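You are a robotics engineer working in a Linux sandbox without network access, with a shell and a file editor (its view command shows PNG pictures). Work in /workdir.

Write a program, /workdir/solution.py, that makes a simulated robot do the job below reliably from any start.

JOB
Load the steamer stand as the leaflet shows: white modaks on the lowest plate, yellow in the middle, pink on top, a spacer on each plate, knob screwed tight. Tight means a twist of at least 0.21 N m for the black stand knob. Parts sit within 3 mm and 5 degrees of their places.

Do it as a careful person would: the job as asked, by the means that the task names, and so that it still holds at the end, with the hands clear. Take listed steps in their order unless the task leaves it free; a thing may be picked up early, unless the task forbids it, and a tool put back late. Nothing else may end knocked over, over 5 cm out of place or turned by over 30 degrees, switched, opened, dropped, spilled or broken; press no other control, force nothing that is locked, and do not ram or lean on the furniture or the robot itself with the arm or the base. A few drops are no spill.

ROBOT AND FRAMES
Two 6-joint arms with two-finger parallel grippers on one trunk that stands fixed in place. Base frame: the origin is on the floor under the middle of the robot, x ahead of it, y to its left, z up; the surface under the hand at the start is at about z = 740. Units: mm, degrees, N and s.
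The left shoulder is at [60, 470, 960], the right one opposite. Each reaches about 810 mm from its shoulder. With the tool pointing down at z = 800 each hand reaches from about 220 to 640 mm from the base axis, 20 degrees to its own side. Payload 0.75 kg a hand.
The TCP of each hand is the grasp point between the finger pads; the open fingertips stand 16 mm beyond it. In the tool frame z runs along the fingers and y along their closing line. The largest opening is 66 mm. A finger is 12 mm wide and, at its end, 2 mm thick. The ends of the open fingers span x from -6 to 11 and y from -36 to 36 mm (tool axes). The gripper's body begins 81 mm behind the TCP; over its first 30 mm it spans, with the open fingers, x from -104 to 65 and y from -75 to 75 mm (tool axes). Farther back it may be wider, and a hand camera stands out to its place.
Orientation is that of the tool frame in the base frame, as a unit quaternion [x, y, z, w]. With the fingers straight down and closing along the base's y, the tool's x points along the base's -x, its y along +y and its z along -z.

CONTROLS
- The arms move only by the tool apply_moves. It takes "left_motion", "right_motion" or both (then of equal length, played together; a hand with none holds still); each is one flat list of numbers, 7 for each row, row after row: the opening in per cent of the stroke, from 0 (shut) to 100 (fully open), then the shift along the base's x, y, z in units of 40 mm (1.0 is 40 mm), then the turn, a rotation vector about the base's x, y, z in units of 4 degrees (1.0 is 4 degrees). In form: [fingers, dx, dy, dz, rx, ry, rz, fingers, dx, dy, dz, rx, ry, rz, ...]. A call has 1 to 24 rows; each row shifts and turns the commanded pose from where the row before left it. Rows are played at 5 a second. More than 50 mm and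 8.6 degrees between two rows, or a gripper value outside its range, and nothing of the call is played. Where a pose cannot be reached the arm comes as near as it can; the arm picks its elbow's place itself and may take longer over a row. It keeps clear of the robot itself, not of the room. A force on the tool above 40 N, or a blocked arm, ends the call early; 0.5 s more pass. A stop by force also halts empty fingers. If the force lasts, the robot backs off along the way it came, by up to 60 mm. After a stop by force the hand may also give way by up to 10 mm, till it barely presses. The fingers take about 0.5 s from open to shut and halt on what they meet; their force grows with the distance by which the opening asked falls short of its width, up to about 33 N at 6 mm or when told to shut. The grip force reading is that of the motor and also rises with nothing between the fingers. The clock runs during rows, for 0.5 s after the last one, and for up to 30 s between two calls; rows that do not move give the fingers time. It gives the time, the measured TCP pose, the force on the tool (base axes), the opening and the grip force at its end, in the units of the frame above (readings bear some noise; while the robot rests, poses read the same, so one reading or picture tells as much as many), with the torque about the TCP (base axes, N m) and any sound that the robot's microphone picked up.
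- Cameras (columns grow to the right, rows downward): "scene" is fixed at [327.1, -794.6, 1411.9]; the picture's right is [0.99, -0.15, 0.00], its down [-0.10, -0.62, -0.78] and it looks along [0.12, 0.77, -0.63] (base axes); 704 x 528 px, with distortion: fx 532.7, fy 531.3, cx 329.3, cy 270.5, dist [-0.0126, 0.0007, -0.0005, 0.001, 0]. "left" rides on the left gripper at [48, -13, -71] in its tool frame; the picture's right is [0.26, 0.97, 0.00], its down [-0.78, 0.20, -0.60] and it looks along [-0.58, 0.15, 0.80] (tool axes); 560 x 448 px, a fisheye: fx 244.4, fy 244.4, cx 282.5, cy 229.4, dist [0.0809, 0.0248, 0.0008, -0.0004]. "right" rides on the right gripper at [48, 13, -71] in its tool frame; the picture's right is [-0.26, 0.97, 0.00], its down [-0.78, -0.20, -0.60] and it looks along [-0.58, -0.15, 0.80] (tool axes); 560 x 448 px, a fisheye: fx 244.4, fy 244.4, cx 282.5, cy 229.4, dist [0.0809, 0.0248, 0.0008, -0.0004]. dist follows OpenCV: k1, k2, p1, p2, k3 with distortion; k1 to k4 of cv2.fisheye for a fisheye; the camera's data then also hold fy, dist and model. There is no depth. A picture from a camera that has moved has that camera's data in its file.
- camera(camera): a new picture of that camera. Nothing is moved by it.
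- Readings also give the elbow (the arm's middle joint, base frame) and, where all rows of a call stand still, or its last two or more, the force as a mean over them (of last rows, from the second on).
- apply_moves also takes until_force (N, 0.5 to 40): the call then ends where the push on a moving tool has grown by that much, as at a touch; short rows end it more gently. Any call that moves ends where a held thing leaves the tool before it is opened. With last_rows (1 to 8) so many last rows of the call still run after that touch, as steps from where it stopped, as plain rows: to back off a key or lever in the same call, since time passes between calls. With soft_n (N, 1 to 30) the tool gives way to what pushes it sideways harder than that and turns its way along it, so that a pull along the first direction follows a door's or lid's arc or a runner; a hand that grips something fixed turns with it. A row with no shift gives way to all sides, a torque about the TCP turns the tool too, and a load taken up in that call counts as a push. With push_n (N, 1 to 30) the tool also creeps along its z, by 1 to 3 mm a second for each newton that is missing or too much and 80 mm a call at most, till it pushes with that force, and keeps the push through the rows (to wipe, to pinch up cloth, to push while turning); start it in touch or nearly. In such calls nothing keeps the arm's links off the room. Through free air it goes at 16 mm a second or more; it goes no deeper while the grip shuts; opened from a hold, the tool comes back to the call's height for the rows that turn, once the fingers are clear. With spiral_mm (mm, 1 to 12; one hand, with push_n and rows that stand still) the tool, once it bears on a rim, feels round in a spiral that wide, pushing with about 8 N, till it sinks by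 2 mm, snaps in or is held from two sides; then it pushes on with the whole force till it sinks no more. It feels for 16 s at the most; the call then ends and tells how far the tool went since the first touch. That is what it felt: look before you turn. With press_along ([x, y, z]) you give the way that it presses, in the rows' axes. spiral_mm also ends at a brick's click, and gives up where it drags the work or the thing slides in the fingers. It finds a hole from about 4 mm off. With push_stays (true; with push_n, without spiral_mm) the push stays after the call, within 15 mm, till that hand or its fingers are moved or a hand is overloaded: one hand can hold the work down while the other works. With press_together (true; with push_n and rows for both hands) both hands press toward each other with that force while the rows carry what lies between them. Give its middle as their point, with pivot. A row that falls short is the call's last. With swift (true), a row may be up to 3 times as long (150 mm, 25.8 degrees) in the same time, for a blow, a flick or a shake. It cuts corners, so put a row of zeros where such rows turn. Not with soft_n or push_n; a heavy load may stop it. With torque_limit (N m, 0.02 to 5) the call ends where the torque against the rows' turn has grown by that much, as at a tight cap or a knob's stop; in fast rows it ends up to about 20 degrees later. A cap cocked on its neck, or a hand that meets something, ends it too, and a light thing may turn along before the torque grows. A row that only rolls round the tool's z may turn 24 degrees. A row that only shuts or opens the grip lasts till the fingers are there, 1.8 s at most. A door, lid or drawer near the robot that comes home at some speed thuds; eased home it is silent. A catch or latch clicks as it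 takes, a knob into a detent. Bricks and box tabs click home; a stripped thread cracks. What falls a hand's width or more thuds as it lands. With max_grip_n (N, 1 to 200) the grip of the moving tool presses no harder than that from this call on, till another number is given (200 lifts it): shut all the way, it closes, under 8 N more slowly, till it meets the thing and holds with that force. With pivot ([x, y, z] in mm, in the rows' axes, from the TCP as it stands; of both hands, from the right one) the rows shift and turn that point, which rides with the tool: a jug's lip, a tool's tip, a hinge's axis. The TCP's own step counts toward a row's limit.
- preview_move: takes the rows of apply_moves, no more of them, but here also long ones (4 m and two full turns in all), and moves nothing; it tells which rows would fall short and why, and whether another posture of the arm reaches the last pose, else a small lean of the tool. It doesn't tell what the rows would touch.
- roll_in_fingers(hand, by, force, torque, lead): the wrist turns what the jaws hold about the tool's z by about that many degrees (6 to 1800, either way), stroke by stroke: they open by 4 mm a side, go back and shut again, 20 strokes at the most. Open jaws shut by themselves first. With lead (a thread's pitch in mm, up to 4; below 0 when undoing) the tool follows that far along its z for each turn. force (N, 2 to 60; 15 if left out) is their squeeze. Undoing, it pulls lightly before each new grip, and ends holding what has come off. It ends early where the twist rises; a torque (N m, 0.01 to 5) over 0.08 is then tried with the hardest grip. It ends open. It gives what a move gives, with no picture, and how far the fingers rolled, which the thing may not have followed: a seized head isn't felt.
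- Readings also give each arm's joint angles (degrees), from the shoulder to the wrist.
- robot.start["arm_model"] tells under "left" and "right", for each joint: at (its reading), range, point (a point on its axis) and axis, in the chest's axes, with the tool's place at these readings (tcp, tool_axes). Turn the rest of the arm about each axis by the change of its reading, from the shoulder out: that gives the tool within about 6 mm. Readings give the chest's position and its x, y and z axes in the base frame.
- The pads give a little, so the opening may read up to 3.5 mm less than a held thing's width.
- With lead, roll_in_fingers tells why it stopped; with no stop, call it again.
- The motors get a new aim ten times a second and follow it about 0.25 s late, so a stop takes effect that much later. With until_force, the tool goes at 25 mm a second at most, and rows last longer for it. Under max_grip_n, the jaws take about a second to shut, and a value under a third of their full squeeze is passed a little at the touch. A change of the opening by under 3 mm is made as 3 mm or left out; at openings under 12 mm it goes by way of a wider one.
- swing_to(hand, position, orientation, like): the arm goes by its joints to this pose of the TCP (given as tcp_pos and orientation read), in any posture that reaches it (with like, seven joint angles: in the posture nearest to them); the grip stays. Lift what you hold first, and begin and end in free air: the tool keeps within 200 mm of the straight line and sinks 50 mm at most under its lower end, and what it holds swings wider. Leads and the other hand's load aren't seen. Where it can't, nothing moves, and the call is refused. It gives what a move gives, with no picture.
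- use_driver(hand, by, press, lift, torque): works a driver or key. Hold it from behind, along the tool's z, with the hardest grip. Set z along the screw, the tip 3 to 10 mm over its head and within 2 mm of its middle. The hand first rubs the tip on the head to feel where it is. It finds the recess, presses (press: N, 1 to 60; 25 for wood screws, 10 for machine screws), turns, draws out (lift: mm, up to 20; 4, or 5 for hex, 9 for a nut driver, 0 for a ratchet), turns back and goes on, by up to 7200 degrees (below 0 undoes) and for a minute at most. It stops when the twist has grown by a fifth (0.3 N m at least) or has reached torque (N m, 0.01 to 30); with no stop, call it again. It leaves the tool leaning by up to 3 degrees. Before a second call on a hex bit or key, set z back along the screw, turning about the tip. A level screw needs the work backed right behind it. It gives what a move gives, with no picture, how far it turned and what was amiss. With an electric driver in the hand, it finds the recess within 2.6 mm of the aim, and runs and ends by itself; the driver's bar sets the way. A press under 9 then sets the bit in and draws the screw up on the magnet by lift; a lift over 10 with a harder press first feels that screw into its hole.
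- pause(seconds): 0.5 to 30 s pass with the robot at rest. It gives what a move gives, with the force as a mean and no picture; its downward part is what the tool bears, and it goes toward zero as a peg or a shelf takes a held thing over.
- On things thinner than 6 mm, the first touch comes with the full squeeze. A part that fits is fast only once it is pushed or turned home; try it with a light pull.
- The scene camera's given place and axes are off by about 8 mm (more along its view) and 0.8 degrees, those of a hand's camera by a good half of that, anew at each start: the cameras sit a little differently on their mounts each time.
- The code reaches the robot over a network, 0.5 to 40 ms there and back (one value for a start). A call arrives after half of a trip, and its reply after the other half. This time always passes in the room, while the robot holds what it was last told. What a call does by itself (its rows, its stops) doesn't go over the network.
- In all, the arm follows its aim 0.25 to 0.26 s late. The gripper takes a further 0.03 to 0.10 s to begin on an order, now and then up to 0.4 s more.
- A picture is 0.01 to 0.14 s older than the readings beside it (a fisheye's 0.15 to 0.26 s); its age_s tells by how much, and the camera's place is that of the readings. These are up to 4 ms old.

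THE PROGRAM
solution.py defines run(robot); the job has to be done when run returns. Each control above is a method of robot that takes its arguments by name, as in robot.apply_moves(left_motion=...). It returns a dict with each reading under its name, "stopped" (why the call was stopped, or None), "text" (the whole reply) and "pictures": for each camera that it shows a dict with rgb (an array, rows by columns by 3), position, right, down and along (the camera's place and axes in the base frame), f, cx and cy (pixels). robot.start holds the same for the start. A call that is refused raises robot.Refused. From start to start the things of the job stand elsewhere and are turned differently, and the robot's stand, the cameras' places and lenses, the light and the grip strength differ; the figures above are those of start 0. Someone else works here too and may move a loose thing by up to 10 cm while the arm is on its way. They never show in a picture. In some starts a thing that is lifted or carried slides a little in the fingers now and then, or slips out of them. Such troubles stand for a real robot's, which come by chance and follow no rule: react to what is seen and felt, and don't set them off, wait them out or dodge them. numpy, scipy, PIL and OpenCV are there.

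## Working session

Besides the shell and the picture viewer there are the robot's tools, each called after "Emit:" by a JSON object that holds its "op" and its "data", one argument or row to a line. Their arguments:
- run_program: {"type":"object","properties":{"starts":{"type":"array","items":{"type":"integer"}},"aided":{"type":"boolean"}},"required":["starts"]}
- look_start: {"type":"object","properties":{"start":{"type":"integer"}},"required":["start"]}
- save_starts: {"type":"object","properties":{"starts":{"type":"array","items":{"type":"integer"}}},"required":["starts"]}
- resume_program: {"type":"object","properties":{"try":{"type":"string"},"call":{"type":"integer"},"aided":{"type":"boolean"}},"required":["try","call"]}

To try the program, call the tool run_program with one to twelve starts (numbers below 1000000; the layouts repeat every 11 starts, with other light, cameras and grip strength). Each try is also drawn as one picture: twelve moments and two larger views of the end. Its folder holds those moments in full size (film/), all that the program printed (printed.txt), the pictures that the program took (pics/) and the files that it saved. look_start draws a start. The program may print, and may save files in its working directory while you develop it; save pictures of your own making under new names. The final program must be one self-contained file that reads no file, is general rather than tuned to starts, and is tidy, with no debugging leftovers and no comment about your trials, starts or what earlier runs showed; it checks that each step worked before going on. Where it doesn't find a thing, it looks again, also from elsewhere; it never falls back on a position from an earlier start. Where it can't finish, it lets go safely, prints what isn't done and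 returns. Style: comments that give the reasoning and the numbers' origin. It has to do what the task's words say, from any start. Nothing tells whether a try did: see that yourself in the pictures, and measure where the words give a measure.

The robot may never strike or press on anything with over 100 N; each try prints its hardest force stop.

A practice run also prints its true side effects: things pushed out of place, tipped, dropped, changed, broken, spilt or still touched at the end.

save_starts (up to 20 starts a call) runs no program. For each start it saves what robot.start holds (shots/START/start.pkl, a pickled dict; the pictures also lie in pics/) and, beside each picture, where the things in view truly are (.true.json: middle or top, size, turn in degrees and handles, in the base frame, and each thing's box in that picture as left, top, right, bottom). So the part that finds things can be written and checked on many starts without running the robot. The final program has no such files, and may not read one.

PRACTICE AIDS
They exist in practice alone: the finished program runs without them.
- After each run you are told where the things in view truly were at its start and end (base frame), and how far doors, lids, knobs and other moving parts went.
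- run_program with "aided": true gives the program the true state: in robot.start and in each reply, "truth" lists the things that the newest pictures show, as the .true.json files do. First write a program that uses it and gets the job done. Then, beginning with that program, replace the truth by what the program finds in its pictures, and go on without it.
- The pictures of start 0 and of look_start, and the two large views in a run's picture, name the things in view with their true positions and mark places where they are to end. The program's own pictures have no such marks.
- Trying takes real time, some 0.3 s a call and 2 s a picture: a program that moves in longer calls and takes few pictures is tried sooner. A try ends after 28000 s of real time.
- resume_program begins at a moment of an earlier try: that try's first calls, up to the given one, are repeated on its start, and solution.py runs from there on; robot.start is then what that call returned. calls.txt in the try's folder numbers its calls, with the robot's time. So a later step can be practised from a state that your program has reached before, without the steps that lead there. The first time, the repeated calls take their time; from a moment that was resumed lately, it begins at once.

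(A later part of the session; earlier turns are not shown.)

View /workdir/v/m.png

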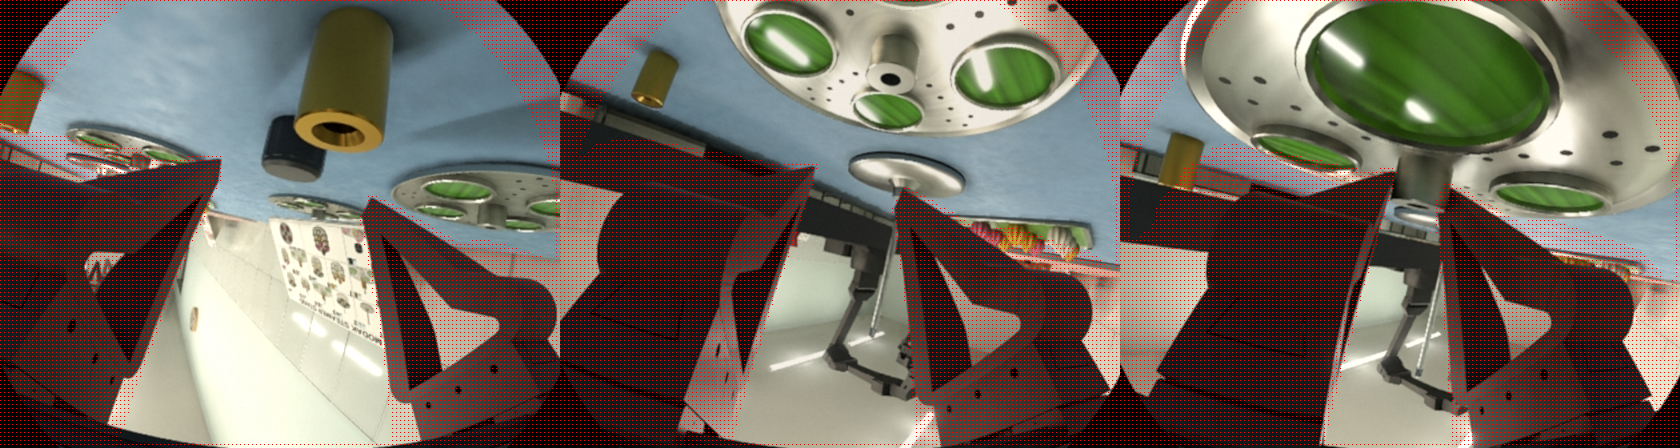

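```bash
cd /workdir; ls -la . src dev runs; cat build.sh; cat src/a_geom.py
```

```text
.:
total 84
drwxr-xr-x  9 agent agent  4096 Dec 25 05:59 .
drwxr-xr-x 22 root  root   4096 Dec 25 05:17 ..
-rwxr-xr-x  1 agent agent   242 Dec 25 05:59 build.sh
drwxr-xr-x  2 agent agent  4096 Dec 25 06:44 dev
drwxr-xr-x  2 agent agent  4096 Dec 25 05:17 pics
drwxr-xr-x 15 agent agent  4096 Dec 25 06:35 runs
drwxr-xr-x 13 agent agent  4096 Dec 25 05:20 shots
-rw-r--r--  1 agent agent 44041 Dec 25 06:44 solution.py
drwxr-xr-x  2 agent agent  4096 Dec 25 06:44 src
drwxr-xr-x  3 agent agent  4096 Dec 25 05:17 start0
drwxr-xr-x  2 agent agent  4096 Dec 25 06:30 v

dev:
total 6192
drwxr-xr-x 2 agent agent    4096 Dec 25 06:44 .
drwxr-xr-x 9 agent agent    4096 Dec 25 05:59 ..
-rw-r--r-- 1 agent agent    2080 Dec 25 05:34 arm0.py
-rw-r--r-- 1 agent agent  290941 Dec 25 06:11 ba.pkl
-rw-r--r-- 1 agent agent     431 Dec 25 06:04 box1.py
-rw-r--r-- 1 agent agent    1461 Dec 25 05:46 cal1.py
-rw-r--r-- 1 agent agent   15404 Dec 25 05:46 cal1.txt
-rw-r--r-- 1 agent agent    2545 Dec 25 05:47 cal2.py
-rw-r--r-- 1 agent agent  669951 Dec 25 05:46 cal6.pkl
-rw-r--r-- 1 agent agent  743994 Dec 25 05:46 cal8.pkl
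-rw-r--r-- 1 agent agent     661 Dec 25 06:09 calx0.pkl
-rw-r--r-- 1 agent agent     661 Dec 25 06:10 calx6.pkl
-rw-r--r-- 1 agent agent     661 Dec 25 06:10 calx8.pkl
-rw-r--r-- 1 agent agent    2788 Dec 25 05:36 cam.py
-rw-r--r-- 1 agent agent    1618 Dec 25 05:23 e1.py
-rw-r--r-- 1 agent agent    1708 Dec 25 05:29 e2.py
-rw-r--r-- 1 agent agent     770 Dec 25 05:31 e3.py
-rw-r--r-- 1 agent agent    2391 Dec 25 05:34 e4.py
-rw-r--r-- 1 agent agent    3117 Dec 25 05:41 e5.py
-rw-r--r-- 1 agent agent    1335 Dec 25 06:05 e6.py
-rw-r--r-- 1 agent agent    2924 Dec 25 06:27 e7.py
-rw-r--r-- 1 agent agent    5377 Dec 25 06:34 e8.py
-rw-r--r-- 1 agent agent 4341859 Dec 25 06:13 ev.pkl
-rw-r--r-- 1 agent agent    2849 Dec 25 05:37 geo1.py
-rw-r--r-- 1 agent agent    1109 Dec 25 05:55 grip1.py
-rw-r--r-- 1 agent agent    1027 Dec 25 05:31 jlib.py
-rw-r--r-- 1 agent agent    2652 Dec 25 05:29 kin.py
-rw-r--r-- 1 agent agent    1485 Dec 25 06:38 layouts.py
-rw-r--r-- 1 agent agent   44041 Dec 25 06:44 lib.py
-rw-r--r-- 1 agent agent    2002 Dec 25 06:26 mkstate.py
-rw-r--r-- 1 agent agent     943 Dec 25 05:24 mont.py
-rw-r--r-- 1 agent agent    3753 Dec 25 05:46 plate0.py
-rw-r--r-- 1 agent agent     936 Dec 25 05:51 sag1.py
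-rw-r--r-- 1 agent agent     299 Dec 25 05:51 sag2.py
-rw-r--r-- 1 agent agent    1897 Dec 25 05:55 sag3.py
-rw-r--r-- 1 agent agent    4972 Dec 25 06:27 st9.py
-rw-r--r-- 1 agent agent    1406 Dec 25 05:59 t1.py
-rw-r--r-- 1 agent agent    2096 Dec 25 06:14 t10.py
-rw-r--r-- 1 agent agent     913 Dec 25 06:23 t11.py
-rw-r--r-- 1 agent agent    3655 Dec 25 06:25 t12.py
-rw-r--r-- 1 agent agent    1213 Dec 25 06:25 t13.py
-rw-r--r-- 1 agent agent     768 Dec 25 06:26 t14.py
-rw-r--r-- 1 agent agent    1231 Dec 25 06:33 t15.py
-rw-r--r-- 1 agent agent     436 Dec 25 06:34 t16.py
-rw-r--r-- 1 agent agent     560 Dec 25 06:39 t17.py
-rw-r--r-- 1 agent agent    1932 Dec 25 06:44 t18.py
-rw-r--r-- 1 agent agent    2414 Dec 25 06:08 t2.py
-rw-r--r-- 1 agent agent     687 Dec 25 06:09 t3.py
-rw-r--r-- 1 agent agent    1029 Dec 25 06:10 t4.py
-rw-r--r-- 1 agent agent    2710 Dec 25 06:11 t5.py
-rw-r--r-- 1 agent agent    1276 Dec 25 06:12 t6.py
-rw-r--r-- 1 agent agent     477 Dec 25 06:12 t7.py
-rw-r--r-- 1 agent agent    2611 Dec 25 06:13 t8.py
-rw-r--r-- 1 agent agent     666 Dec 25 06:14 t9.py
-rw-r--r-- 1 agent agent    1084 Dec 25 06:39 util.py
-rw-r--r-- 1 agent agent    2014 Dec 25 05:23 xlib.py
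-rw-r--r-- 1 agent agent    6757 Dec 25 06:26 xp.py

runs:
total 60
drwxr-xr-x 15 agent agent 4096 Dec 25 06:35 .
drwxr-xr-x  9 agent agent 4096 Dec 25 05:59 ..
drwxr-xr-x  3 agent agent 4096 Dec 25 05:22 002_start6
drwxr-xr-x  4 agent agent 4096 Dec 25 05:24 003_start0
drwxr-xr-x  4 agent agent 4096 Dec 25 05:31 004_start0
drwxr-xr-x  4 agent agent 4096 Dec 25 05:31 004_start6
drwxr-xr-x  4 agent agent 4096 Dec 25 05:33 005_start0
drwxr-xr-x  4 agent agent 4096 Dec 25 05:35 006_start0
drwxr-xr-x  4 agent agent 4096 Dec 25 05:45 007_start6
drwxr-xr-x  4 agent agent 4096 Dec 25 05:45 007_start8
drwxr-xr-x  4 agent agent 4096 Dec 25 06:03 008_start0
drwxr-xr-x  4 agent agent 4096 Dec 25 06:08 009_start0
drwxr-xr-x  4 agent agent 4096 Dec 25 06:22 010_start0
drwxr-xr-x  4 agent agent 4096 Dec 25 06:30 011_start0
drwxr-xr-x  4 agent agent 4096 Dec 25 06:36 012_start0

src:
total 60
drwxr-xr-x 2 agent agent  4096 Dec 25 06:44 .
drwxr-xr-x 9 agent agent  4096 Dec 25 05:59 ..
-rw-r--r-- 1 agent agent  6964 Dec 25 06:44 a_geom.py
-rw-r--r-- 1 agent agent  7508 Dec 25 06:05 b_arm.py
-rw-r--r-- 1 agent agent 20180 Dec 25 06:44 c_view.py
-rw-r--r-- 1 agent agent  4399 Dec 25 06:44 d_survey.py
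-rw-r--r-- 1 agent agent  4990 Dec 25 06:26 e_plan.py
#!/bin/bash
# usage: build.sh [extra files]  -> solution.py from the library parts plus the extras
cd /workdir; cat src/[a-y]_*.py > dev/lib.py; cat dev/lib.py "$@" > solution.py; python3 -c "import ast;ast.parse(open('solution.py').read())"
import functools
import itertools

import cv2
import numpy as np
from scipy.linalg import block_diag
from scipy.ndimage import map_coordinates
from scipy.spatial.transform import Rotation

DEG = np.pi / 180
UP = np.array([0., 0., 1.])
TABLE = 740.


class Trouble(Exception):
    """A step that cannot be finished; the text says why."""


# ---------------------------------------------------------------- geometry

def rx(a):
    c, s = np.cos(a * DEG), np.sin(a * DEG)
    return np.array([[1, 0, 0], [0, c, -s], [0, s, c]])


def ry(a):
    c, s = np.cos(a * DEG), np.sin(a * DEG)
    return np.array([[c, 0, s], [0, 1, 0], [-s, 0, c]])


def rz(a):
    c, s = np.cos(a * DEG), np.sin(a * DEG)
    return np.array([[c, -s, 0], [s, c, 0], [0, 0, 1]])


def turn(vector):
    """The matrix of a rotation vector in degrees."""
    return cv2.Rodrigues(np.asarray(vector, float) * DEG)[0]


def rotvec(R):
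    return Rotation.from_matrix(R).as_rotvec(degrees=True)


def skew(v):
    return np.array([[0, -v[2], v[1]], [v[2], 0, -v[0]], [-v[1], v[0], 0]])


def norm(v):
    return np.linalg.norm(v, axis=-1)


def unit(v):
    return v / np.maximum(norm(v), 1e-9)[..., None]


def wrap(angle, period=360.):
    return (angle + period / 2) % period - period / 2


def bearing(v):
    return np.arctan2(v[1], v[0]) / DEG


def toward(heading):
    return rz(heading)[:, 0]


def lean(R):
    """How far a thing's axis is off the vertical, in degrees."""
    return np.arccos(np.clip(R[2, 2], -1, 1)) / DEG


def at_height(p, z):
    return np.array([p[0], p[1], z], float)


def pointing(heading, tilt, roll=0.):
    """Tool orientation: fingers down, their tips swung out by tilt toward heading."""
    return rz(heading) @ ry(180 - tilt) @ rz(roll)


def ring(radius, z, n):
    a = np.arange(n) * 2 * np.pi / n
    return np.column_stack([radius * np.cos(a), radius * np.sin(a), np.full(n, float(z))])


# -------------------------------------------------------------- kinematics
# Link lengths and ranges are those of robot.start["arm_model"]. The left arm's
# first, fourth and sixth joints count the other way round.

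SHOULDER = {'left': np.array([60., 470., 960.]), 'right': np.array([60., -470., 960.])}
JOINT_SIGN = {'left': np.array([-1, 1, 1, -1, 1, -1.]), 'right': np.ones(6)}
UPPER_ARM, FOREARM, HAND = np.array([59.55, 0., 300.]), 300., 199.8
WRIST_TO_TOOL = np.array([[0, 0, 1], [0, 1, 0], [-1, 0, 0.]])
JOINT_LOW = np.array([-175, -104, 2, -175, -105, -175.])
JOINT_HIGH = np.array([175, 70, 178, 175, 126, 175.])


def chain(side, q):
    """TCP, tool axes, and a point and the axis of each joint, for an ideal arm."""
    R1 = rz(q[0])
    R2 = R1 @ ry(q[1])
    R3 = R2 @ ry(q[2] - 90)
    R4 = R3 @ rx(q[3])
    R5 = R4 @ ry(q[4])
    shoulder = SHOULDER[side]
    elbow = shoulder + R2 @ UPPER_ARM
    wrist = elbow + R3[:, 0] * FOREARM
    return (wrist + R5[:, 0] * HAND, R5 @ rx(q[5]) @ WRIST_TO_TOOL,
            np.array([shoulder, shoulder, elbow, wrist, wrist, wrist]),
            np.array([UP, R1[:, 1], R1[:, 1], R3[:, 0], R4[:, 1], R5[:, 0]]))


def jacobian(points, axes, at):
    """Shift of the point at (mm) and turn (degrees) for a degree about each axis."""
    return np.vstack([np.cross(axes, at - points).T * DEG, axes.T])


def ideal_joints(side, p, R):
    """Joint angles of an ideal arm for a tool pose, elbow up and wrist bent down; or None."""
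    w = p - R[:, 2] * HAND - SHOULDER[side]
    upper = norm(UPPER_ARM)
    c = (w @ w - upper ** 2 - FOREARM ** 2) / (2 * upper * FOREARM)
    if abs(c) > 1:
        return None
    bend, crank = np.arccos(c), np.arctan2(UPPER_ARM[0], UPPER_ARM[2])
    rise = np.arctan2(FOREARM * np.sin(bend), upper + FOREARM * c)
    q1, q2, q3 = bearing(w), (np.arctan2(norm(w[:2]), w[2]) - rise - crank) / DEG, (bend + crank) / DEG
    M = (rz(q1) @ ry(q2 + q3 - 90)).T @ R @ WRIST_TO_TOOL.T
    return np.array([q1, q2, q3, np.arctan2(M[1, 0], -M[2, 0]) / DEG,
                     np.arccos(np.clip(M[0, 0], -1, 1)) / DEG, np.arctan2(M[0, 1], M[0, 2]) / DEG])


def read_joints(side, reply):
    """Joint readings come in tenths of a degree; the TCP and elbow readings sharpen them."""
    q = np.array(reply[side + '_joint angles'])[[0, 1, 3, 4, 5, 6]] * JOINT_SIGN[side]
    p, R, points, axes = chain(side, q)
    J = jacobian(points, axes, p)
    read_R = Rotation.from_quat(reply[side + '_orientation']).as_matrix()
    rows = [J[:3] / .1, J[3:] / .05, jacobian(points, axes, points[2])[:3] * [1, 1, 0, 0, 0, 0] / .1,
            np.eye(6) / .035]
    gaps = [(reply[side + '_tcp_pos'] - p) / .1, rotvec(read_R @ R.T) / .05,
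            (reply[side + '_elbow'] - points[2]) / .1, np.zeros(6)]
    return q + np.linalg.lstsq(np.vstack(rows), np.concatenate(gaps), rcond=None)[0]


class Build:
    """One arm as it really is: x holds the zero errors of its six joints, the shift and tilt of
    its mount, and the shift and turn of its camera on the hand."""

    # Spread of these errors: the hand lies 2 to 6 degrees and a centimetre or two off its
    # readings, the camera about 5 mm and half a degree off its given place.
    SPREAD = np.array([1.5, 1.5, 2, 3, 3, 3, 10, 10, 8, .4, .4, 4, 4, 4, .5, .5, .5])

    def __init__(self, side, start):
        self.side = side
        self.x = np.zeros(len(self.SPREAD))
        p, R = chain(side, read_joints(side, start))[:2]
        picture = start['pictures'][side]
        self.lens_p = (picture['position'] - p) @ R
        self.lens_R = R.T @ picture_axes(picture)

    def base(self):
        tilt = turn([*self.x[9:11], 0])
        return SHOULDER[self.side] + self.x[6:9] - tilt @ SHOULDER[self.side], tilt

    def chain(self, q):
        p, R, points, axes = chain(self.side, q + self.x[:6])
        shift, tilt = self.base()
        return tilt @ p + shift, tilt @ R, points @ tilt.T + shift, axes @ tilt.T

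    def tool(self, q):
        return self.chain(q)[:2]

    def joints(self, p, R):
        """The readings at which the tool truly has this pose, or None."""
        shift, tilt = self.base()
        q = ideal_joints(self.side, (p - shift) @ tilt, tilt.T @ R)
        return None if q is None else q - self.x[:6]

    def lens(self):
        """The camera's pose in the tool frame."""
        return self.lens_p + self.x[11:14], turn(self.x[14:17]) @ self.lens_R

    def camera(self, q):
        """The camera's pose in the room, and how it shifts and turns with each entry of x."""
        p, R, points, axes = self.chain(q)
        lens_p, lens_R = self.lens()
        eye = p + R @ lens_p
        J = np.zeros((6, len(self.x)))
        J[:, :6] = jacobian(points, axes, eye)
        J[:3, 6:9] = np.eye(3)
        J[:, 9:11] = jacobian(points[:2], np.eye(3)[:2], eye)
        J[:3, 11:14] = J[3:, 14:17] = R
        return eye, R @ lens_R, J


def picture_axes(picture):
    axes = np.column_stack([picture['right'], picture['down'], picture['along']])
    return Rotation.from_matrix(axes).as_matrix()
```

```bash
cd /workdir; cat src/b_arm.py; cat src/d_survey.py; cat src/e_plan.py
```

```text
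# ------------------------------------------------------------ moving an arm

class Arm:
    """Moves one arm to true poses in spite of its soft joints and their friction.

    A joint moves only once its command leads it by the friction's dead band, on top of the sag
    under gravity. So each joint's command leads in the way it has to go, and at the end of a
    move falls back to the middle of the band, where the joint stays put.
    """

    BAND = np.array([.25, .7, .4, .16, .16, .28])      # degrees of lag in a slow move
    SCATTER = np.array([.1, .12, .25, .17, .17, .2])   # how far from its aim a joint then stops
    STROKE = 66.

    def __init__(self, robot, side):
        self.robot, self.side = robot, side
        self.build = Build(side, robot.start)
        self.grip = 100.
        self.payload = 0.
        self.bias = np.zeros(6)
        self.command = None
        self.note(robot.start)

    def note(self, reply):
        self.reply = reply
        self.q = read_joints(self.side, reply)
        self.opening = reply[self.side + '_opening']
        return reply

    def pose(self):
        return self.build.tool(self.q)

    def sag(self, q):
        """Degrees that each joint hangs below its command: lever arms times stiffness."""
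        p, _, points, axes = chain(self.side, q)
        elbow, wrist, tip = (np.cross(at - points, -UP) @ axes.T for at in (points[2], points[3], p))
        own = np.array([0, 2.2 * elbow[1, 1] + 1.43 * tip[1, 1], 1.95 * wrist[2, 2],
                        2.4 * tip[3, 3], 2.4 * tip[4, 4], 0])
        return (own + self.payload * np.array([0, 2.2, 3, 8, 8, 0]) * np.diag(tip)) / 1000 - self.bias

    def anchor(self):
        """Rows are steps from a commanded pose that is never reported: set it outright."""
        self.command = chain(self.side, self.q - self.sag(self.q))[:2]
        self.note(self.robot.swing_to(
            hand=self.side, position=self.command[0].tolist(),
            orientation=Rotation.from_matrix(self.command[1]).as_quat().tolist()))

    def play(self, commands, grips=None, **options):
        """Sends joint commands as rows; gives the reason if the robot stopped them."""
        grips = [self.grip] * len(commands) if grips is None else grips
        for first in range(0, len(commands), 24):
            rows = []
            for q, grip in zip(commands[first:first + 24], grips[first:]):
                p, R = chain(self.side, q)[:2]
                rows += [grip, *((p - self.command[0]) / 40), *(rotvec(R @ self.command[1].T) / 4)]
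                self.command = p, R
            reply = self.note(self.robot.apply_moves(
                **{self.side + '_motion': [float(v) for v in rows]}, **options))
            if reply['stopped']:
                self.command = chain(self.side, self.q)[:2]
                return reply['stopped']
        return None

    def follow(self, path, free=True, **options):
        """Leads the joints along a path of readings, one a row. In free air the miss at its end
        is due to the sag alone, and is learned."""
        start, commands, lead = self.q, [], np.zeros(6)
        for before, q in zip([start, *path], path):
            lead = np.where(np.abs(q - before) > 1e-3, np.sign(q - before), lead)
            commands.append(q - self.sag(q) + lead * self.BAND)
        commands += [commands[-1]] * 2 + [path[-1] - self.sag(path[-1])]
        stopped = self.play(commands, **options)
        if stopped:
            raise Trouble(f'the {self.side} arm was stopped: {stopped}')
        if free:
            self.bias += .3 * np.abs(lead) * np.clip(path[-1] - self.q, -.6, .6)

    def joints(self, p, R):
        q = self.build.joints(p, R)
        if q is None or np.any(q < JOINT_LOW) or np.any(q > JOINT_HIGH):
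            raise Trouble(f'the {self.side} arm cannot reach {np.round(p)}')
        return q

    def paced(self, waypoints, speed):
        """Rows along joint waypoints, speeding up and slowing down gently. A row makes at most
        speed mm and a fifth as many degrees, which leaves room for the lead within its limits."""
        waypoints = np.array(waypoints)
        poses = [chain(self.side, q)[:2] for q in waypoints]
        steps = [max(norm(b[0] - a[0]), 5 * norm(rotvec(b[1] @ a[1].T)), 2.5 * np.abs(v - u).max(), 1e-6)
                 for a, b, u, v in zip(poses, poses[1:], waypoints, waypoints[1:])]
        length = np.r_[0, np.cumsum(steps)]
        n = int(np.ceil(length[-1] / speed)) + (4 if length[-1] > 4 else 0)
        rate = np.minimum(np.minimum(np.arange(1, n + 1), np.arange(n, 0, -1) - .5), 3.5)
        marks = np.cumsum(rate) / rate.sum() * length[-1]
        return list(np.column_stack([np.interp(marks, length, joint) for joint in waypoints.T]))

    def line(self, p, R=None, speed=25., free=True, **options):
        """Moves the TCP in a straight line."""
        p0, R0 = self.pose()
        swing = np.zeros(3) if R is None else rotvec(R @ R0.T)
        n = int(max(norm(p - p0) / 10, norm(swing) / 3)) + 1
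        way = [self.joints(p0 + (p - p0) * k / n, turn(swing * k / n) @ R0) for k in range(1, n + 1)]
        self.follow(self.paced([self.q, *way], speed), free, **options)

    def sweep(self, way, speed=30.):
        """Moves by the joints through the waypoints; for free air only."""
        fine = [q for a, b in zip(way, way[1:]) for q in np.linspace(a, b, int(np.abs(b - a).max() / 4) + 2)[1:]]
        self.follow(self.paced([self.q, *fine], speed))

    def miss(self, p, R, point=np.zeros(3)):
        """How far a point of the tool and the tool's axes are from their places at pose p, R."""
        now_p, now_R = self.pose()
        return np.r_[p + R @ point - now_p - now_R @ point, rotvec(R @ now_R.T)]

    def nudge(self, p, R, tolerance, point=np.zeros(3), free=True):
        """One small step toward a pose. Each joint that moves adds its scatter, so only the
        set of joints moves that promises the least miss."""
        scale = 1 / np.array(tolerance, float)[[0, 0, 1, 2, 2, 3]]
        now_p, now_R, points, axes = self.build.chain(self.q)
        J = jacobian(points, axes, now_p + now_R @ point) * scale[:, None]
        miss, options = self.miss(p, R, point) * scale, []
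        for used in itertools.product([0., 1.], repeat=6):
            A = J * used
            step = np.linalg.solve(A.T @ A + .02 * np.eye(6), A.T @ miss)
            options.append((np.sum((miss - A @ step) ** 2) + .5 * np.sum((A * self.SCATTER) ** 2), step))
        step = min(options[1:], key=lambda option: option[0])[1]
        n = int(norm((J @ step / scale)[:3]) / 2) + 1
        self.follow([self.q + step * k / n for k in range(1, n + 1)], free)

    def settle(self, p, R, tolerance=(.7, 1.5, 1., 2.), point=np.zeros(3), tries=8):
        """Nudges till the miss is within tolerance: mm across, mm in height, degrees of lean,
        degrees about the vertical."""
        for left in range(tries, -1, -1):
            miss = self.miss(p, R, point)
            if np.all(np.array([norm(miss[:2]), abs(miss[2]), norm(miss[3:5]), abs(miss[5])]) < tolerance):
                return True
            if left:
                self.nudge(p, R, tolerance, point)
        return False

    def fingers(self, width, rows=4, **options):
        """Opens or shuts to this width in mm while the arm rests."""
        self.grip = float(np.clip(100 * width / self.STROKE, 0, 100))
        self.play([self.q - self.sag(self.q)] * rows, **options)
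        return self.opening


# --------------------------------------------------------------- calibration

class Mark:
    """A thing at rest: x, y, z and its turn about the vertical. With level, z is known."""

    def __init__(self, p, yaw=0., level=None, flat=False):
        self.x, self.level, self.flat = np.r_[p, yaw].astype(float), level, flat
        self.guess = self.x.copy()

    @property
    def p(self):
        return self.x[:3].copy()

    @property
    def R(self):
        return rz(self.x[3])


class Survey:
    """Finds both arms' errors and the places of the things together, by least squares over all
    sightings so far: a thing at rest has to come out at one place from every view."""

    VIEW_SCATTER = np.diag([.3, .3, .3, .08, .08, .08]) ** 2   # play that no reading shows

    def __init__(self, builds):
        self.builds, self.views, self.marks = builds, {}, []
        self.fingers = {}

    def add(self, mark, fit):
        if mark not in self.marks:
            self.marks.append(mark)
        self.views.setdefault(fit.view, []).append((mark, fit))

    def equations(self, view, sightings, slot, size):
        """The gaps between sightings and marks, their slopes and covariance, for one view."""
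        eye, axes, slope = view.build.camera(view.q)
        both, gaps, J, G, blocks = np.kron(np.eye(2), axes), [], [], [], []
        for mark, fit in sightings:
            n = 6 if mark.flat else 3
            arm, seen_R = axes @ fit.local_p, axes @ fit.local_R
            yaw = mark.x[3] + 90 * np.round((bearing(seen_R[:, 0]) - mark.x[3]) / 90)
            carry = np.block([[np.eye(3), -skew(arm) * DEG], [np.zeros((3, 3)), np.eye(3)]])[:n]
            row = np.zeros((n, size))
            row[:, slot[view.build]] = carry @ slope
            row[:, slot[mark]] = -np.eye(6)[:n, [0, 1, 2, 5]]
            gaps.append(np.r_[eye + arm - mark.p, rotvec(seen_R @ rz(-yaw))][:n])
            blocks.append((both @ fit.covariance @ both.T)[:n, :n])
            J.append(row)
            G.append(carry)
        return gaps, J, G, blocks

    def solve(self, rounds=2):
        owners, slot, size = self.builds + self.marks, {}, 0
        for owner in owners:
            slot[owner] = slice(size, size + len(owner.x))
            size += len(owner.x)
        mean, weight = np.zeros(size), np.zeros(size)
        for build in self.builds:
            weight[slot[build]] = build.SPREAD ** -2.
        for mark in self.marks:
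            mean[slot[mark]], weight[slot[mark]] = mark.guess, 1e-6
            if mark.level is not None:
                mean[slot[mark]][2], weight[slot[mark]][2] = mark.level, .3 ** -2
        for _ in range(rounds):
            x = np.concatenate([owner.x for owner in owners])
            H, g = np.diag(weight), weight * (mean - x)
            for build, fit in self.fingers.items():
                p, R = fit.in_tool()
                J = np.zeros((6, size))
                J[:, slot[build]][:, 11:17] = np.block([[np.eye(3), -skew(p - build.lens()[0]) * DEG],
                                                        [np.zeros((3, 3)), np.eye(3)]])
                WJ = J / np.array([[.3], [.3], [.4], [.5], [.5], [.25]]) ** 2
                H += J.T @ WJ
                g -= WJ.T @ np.r_[p, rotvec(R)]
            for view, sightings in self.views.items():
                gaps, J, G, blocks = self.equations(view, sightings, slot, size)
                C = block_diag(*[block * fit.doubt for block, (_, fit) in zip(blocks, sightings)])
                C += np.vstack(G) @ self.VIEW_SCATTER @ np.vstack(G).T
                WJ = np.linalg.solve(C, np.vstack(J))
                H += np.vstack(J).T @ WJ
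                g -= WJ.T @ np.concatenate(gaps)
                view.equations = gaps, J, G, blocks
            step = np.linalg.solve(H, g)
            for owner in owners:
                owner.x += step[slot[owner]]
            # A sighting that stays far off its mark counts for less in the next round.
            for view, sightings in self.views.items():
                for (_, fit), gap, row, carry, block in zip(sightings, *view.equations):
                    left = gap + row @ step
                    fit.chi = left @ np.linalg.solve(block + carry @ self.VIEW_SCATTER @ carry.T, left) / len(left)
                    fit.doubt = max(1., fit.chi / 3) ** 2
        self.covariance = np.linalg.inv(H)
        self.slot = slot


# ------------------------------------------------------------------ planning

def box_points(x, y, z, pitch=12.):
    """Points on the faces of a box, given by its three spans."""
    axes = [np.linspace(low, high, int(np.ceil((high - low) / pitch)) + 1) for low, high in (x, y, z)]
    grid = np.stack(np.meshgrid(*axes), -1).reshape(-1, 3)
    return grid[np.any((grid == grid.min(0)) | (grid == grid.max(0)), 1)]


def finger_points():
    """The finger on the +y side with the jaws shut: a wedge that widens and thickens from its tip."""
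    points = []
    for back in (0, 5, 10, 16, 23, 31, 40, 50, 60, 70, 82, 94):
        across = np.linspace(max(-2.5 - .35 * back, -30), 9 + .22 * back, 2 + back // 20)
        points += [(x, y, 16 - back) for x in across for y in (.1 * back, min(2.5 + .42 * back, 27))]
    return np.array(points)


def hand_points(side):
    """Rail, motor, wrist, the housing on the -x side and the fisheye on its stalk (tool frame)."""
    y = -13 if side == 'left' else 13
    return np.vstack([box_points((-21, 21), (-76, 76), (-105, -80)),
                      box_points((-32, 24), (-21, 21), (-146, -105), 15),
                      box_points((-33, 33), (-33, 33), (-230, -146), 22),
                      box_points((-106, -32), (-22, 22), (-146, -101), 15),
                      box_points((43, 66), (y - 13, y + 13), (-100, -77)),
                      box_points((20, 40), (y - 6, y + 6), (-106, -88))])


FINGER, HANDS = finger_points(), {side: hand_points(side) for side in SHOULDER}
TRUNK_FRONT, TRUNK_TOP = 200., 840.   # the robot's own base, beside the table


def column(p, radius, low, high):
    """An upright cylinder: the shape of every obstacle."""
    return [p[0], p[1], radius, low, high]


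def gap(points, columns):
    """The least distance from the points to the columns, the table and the robot's base."""
    least = min(points[:, 2].min() - TABLE,
                np.maximum(points[:, 0] - TRUNK_FRONT, points[:, 2] - TRUNK_TOP).min() - 15)
    columns = np.reshape(columns, (-1, 5))
    low, high = points.min(0), points.max(0)
    near = columns[np.all((columns[:, :2] + columns[:, 2:3] + 40 > low[:2])
                          & (columns[:, :2] - columns[:, 2:3] - 40 < high[:2]), 1) & (columns[:, 4] + 40 > low[2])]
    if len(near):
        x, y, z = points.T[:, :, None]
        out = np.hypot(x - near[:, 0], y - near[:, 1]) - near[:, 2]
        over = np.maximum(z - near[:, 4], near[:, 3] - z)
        least = min(least, np.where((out > 0) & (over > 0), np.hypot(out, over), np.maximum(out, over)).min())
    return min(least, 40.)


def hand_shape(side, opening, carried=()):
    finger = FINGER + [0, opening / 2, 0]
    return np.vstack([HANDS[side], finger, finger * [1, -1, 1], np.reshape(carried, (-1, 3))])


def strain(q):
    """How bad a posture is: nought for an easy one, one at the edge of what works. Near full
    stretch friction reads as a large force, a straight wrist cannot be steered, and folded up
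    the arm meets its own base."""
    if q is None:
        return np.inf
    excess = [(60 - q[2]) / 24, (q[2] - 130) / 18, (q[1] - 60) / 9.5, (28 - q[4]) / 19, (q[4] - 108) / 14,
              (abs(q[3]) - 145) / 23, (abs(q[5]) - 145) / 23]
    return max(0, *excess) ** 2


def route(arm, goal, columns, shape, margin=22.):
    """Joint waypoints to the goal that keep the hand clear: straight by the joints if that will
    do, else by way of places above the start and the goal."""
    def room(q):
        p, R = arm.build.tool(q)
        return gap(shape @ R.T + p, columns)

    def lifted(q):
        """Postures above q, drawn in toward the shoulder where the arm is too short."""
        p, R = arm.build.tool(q)
        inward, ways = unit(at_height(SHOULDER[arm.side] - p, 0)), [[]]
        for z in (830, 900, 985, 1030):
            for back in (0, 25, 50, 90) if z > p[2] + 20 else ():
                above = arm.build.joints(at_height(p, z) + back * inward, R)
                if above is not None and above[2] > 30 and above[4] < 122 and np.abs(above - q).max() < 150:
                    ways.append([*ways[-1], above])
                    break
        return ways

    def clear(way):
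        # Close to its ends the way may be as tight as they are.
        ends = [(arm.build.tool(q)[0], room(q)) for q in (way[0], way[-1])]
        for a, b in zip(way, way[1:]):
            for q in np.linspace(a, b, int(np.abs((b - a) / [1.5, 1.5, 2, 5, 4, 6]).max()) + 2)[1:]:
                p = arm.build.tool(q)[0]
                if room(q) < min(margin, *(least - 2 + norm(p - end) / 6 for end, least in ends)):
                    return False
        return True

    ways = [[arm.q, *up, *down[::-1], goal] for up in lifted(arm.q) for down in lifted(goal)]
    for way in sorted(ways, key=lambda way: norm(np.diff([arm.build.tool(q)[0] for q in way], axis=0)).sum()):
        if clear(way):
            return way
    raise Trouble(f'the {arm.side} arm finds no free way')
```

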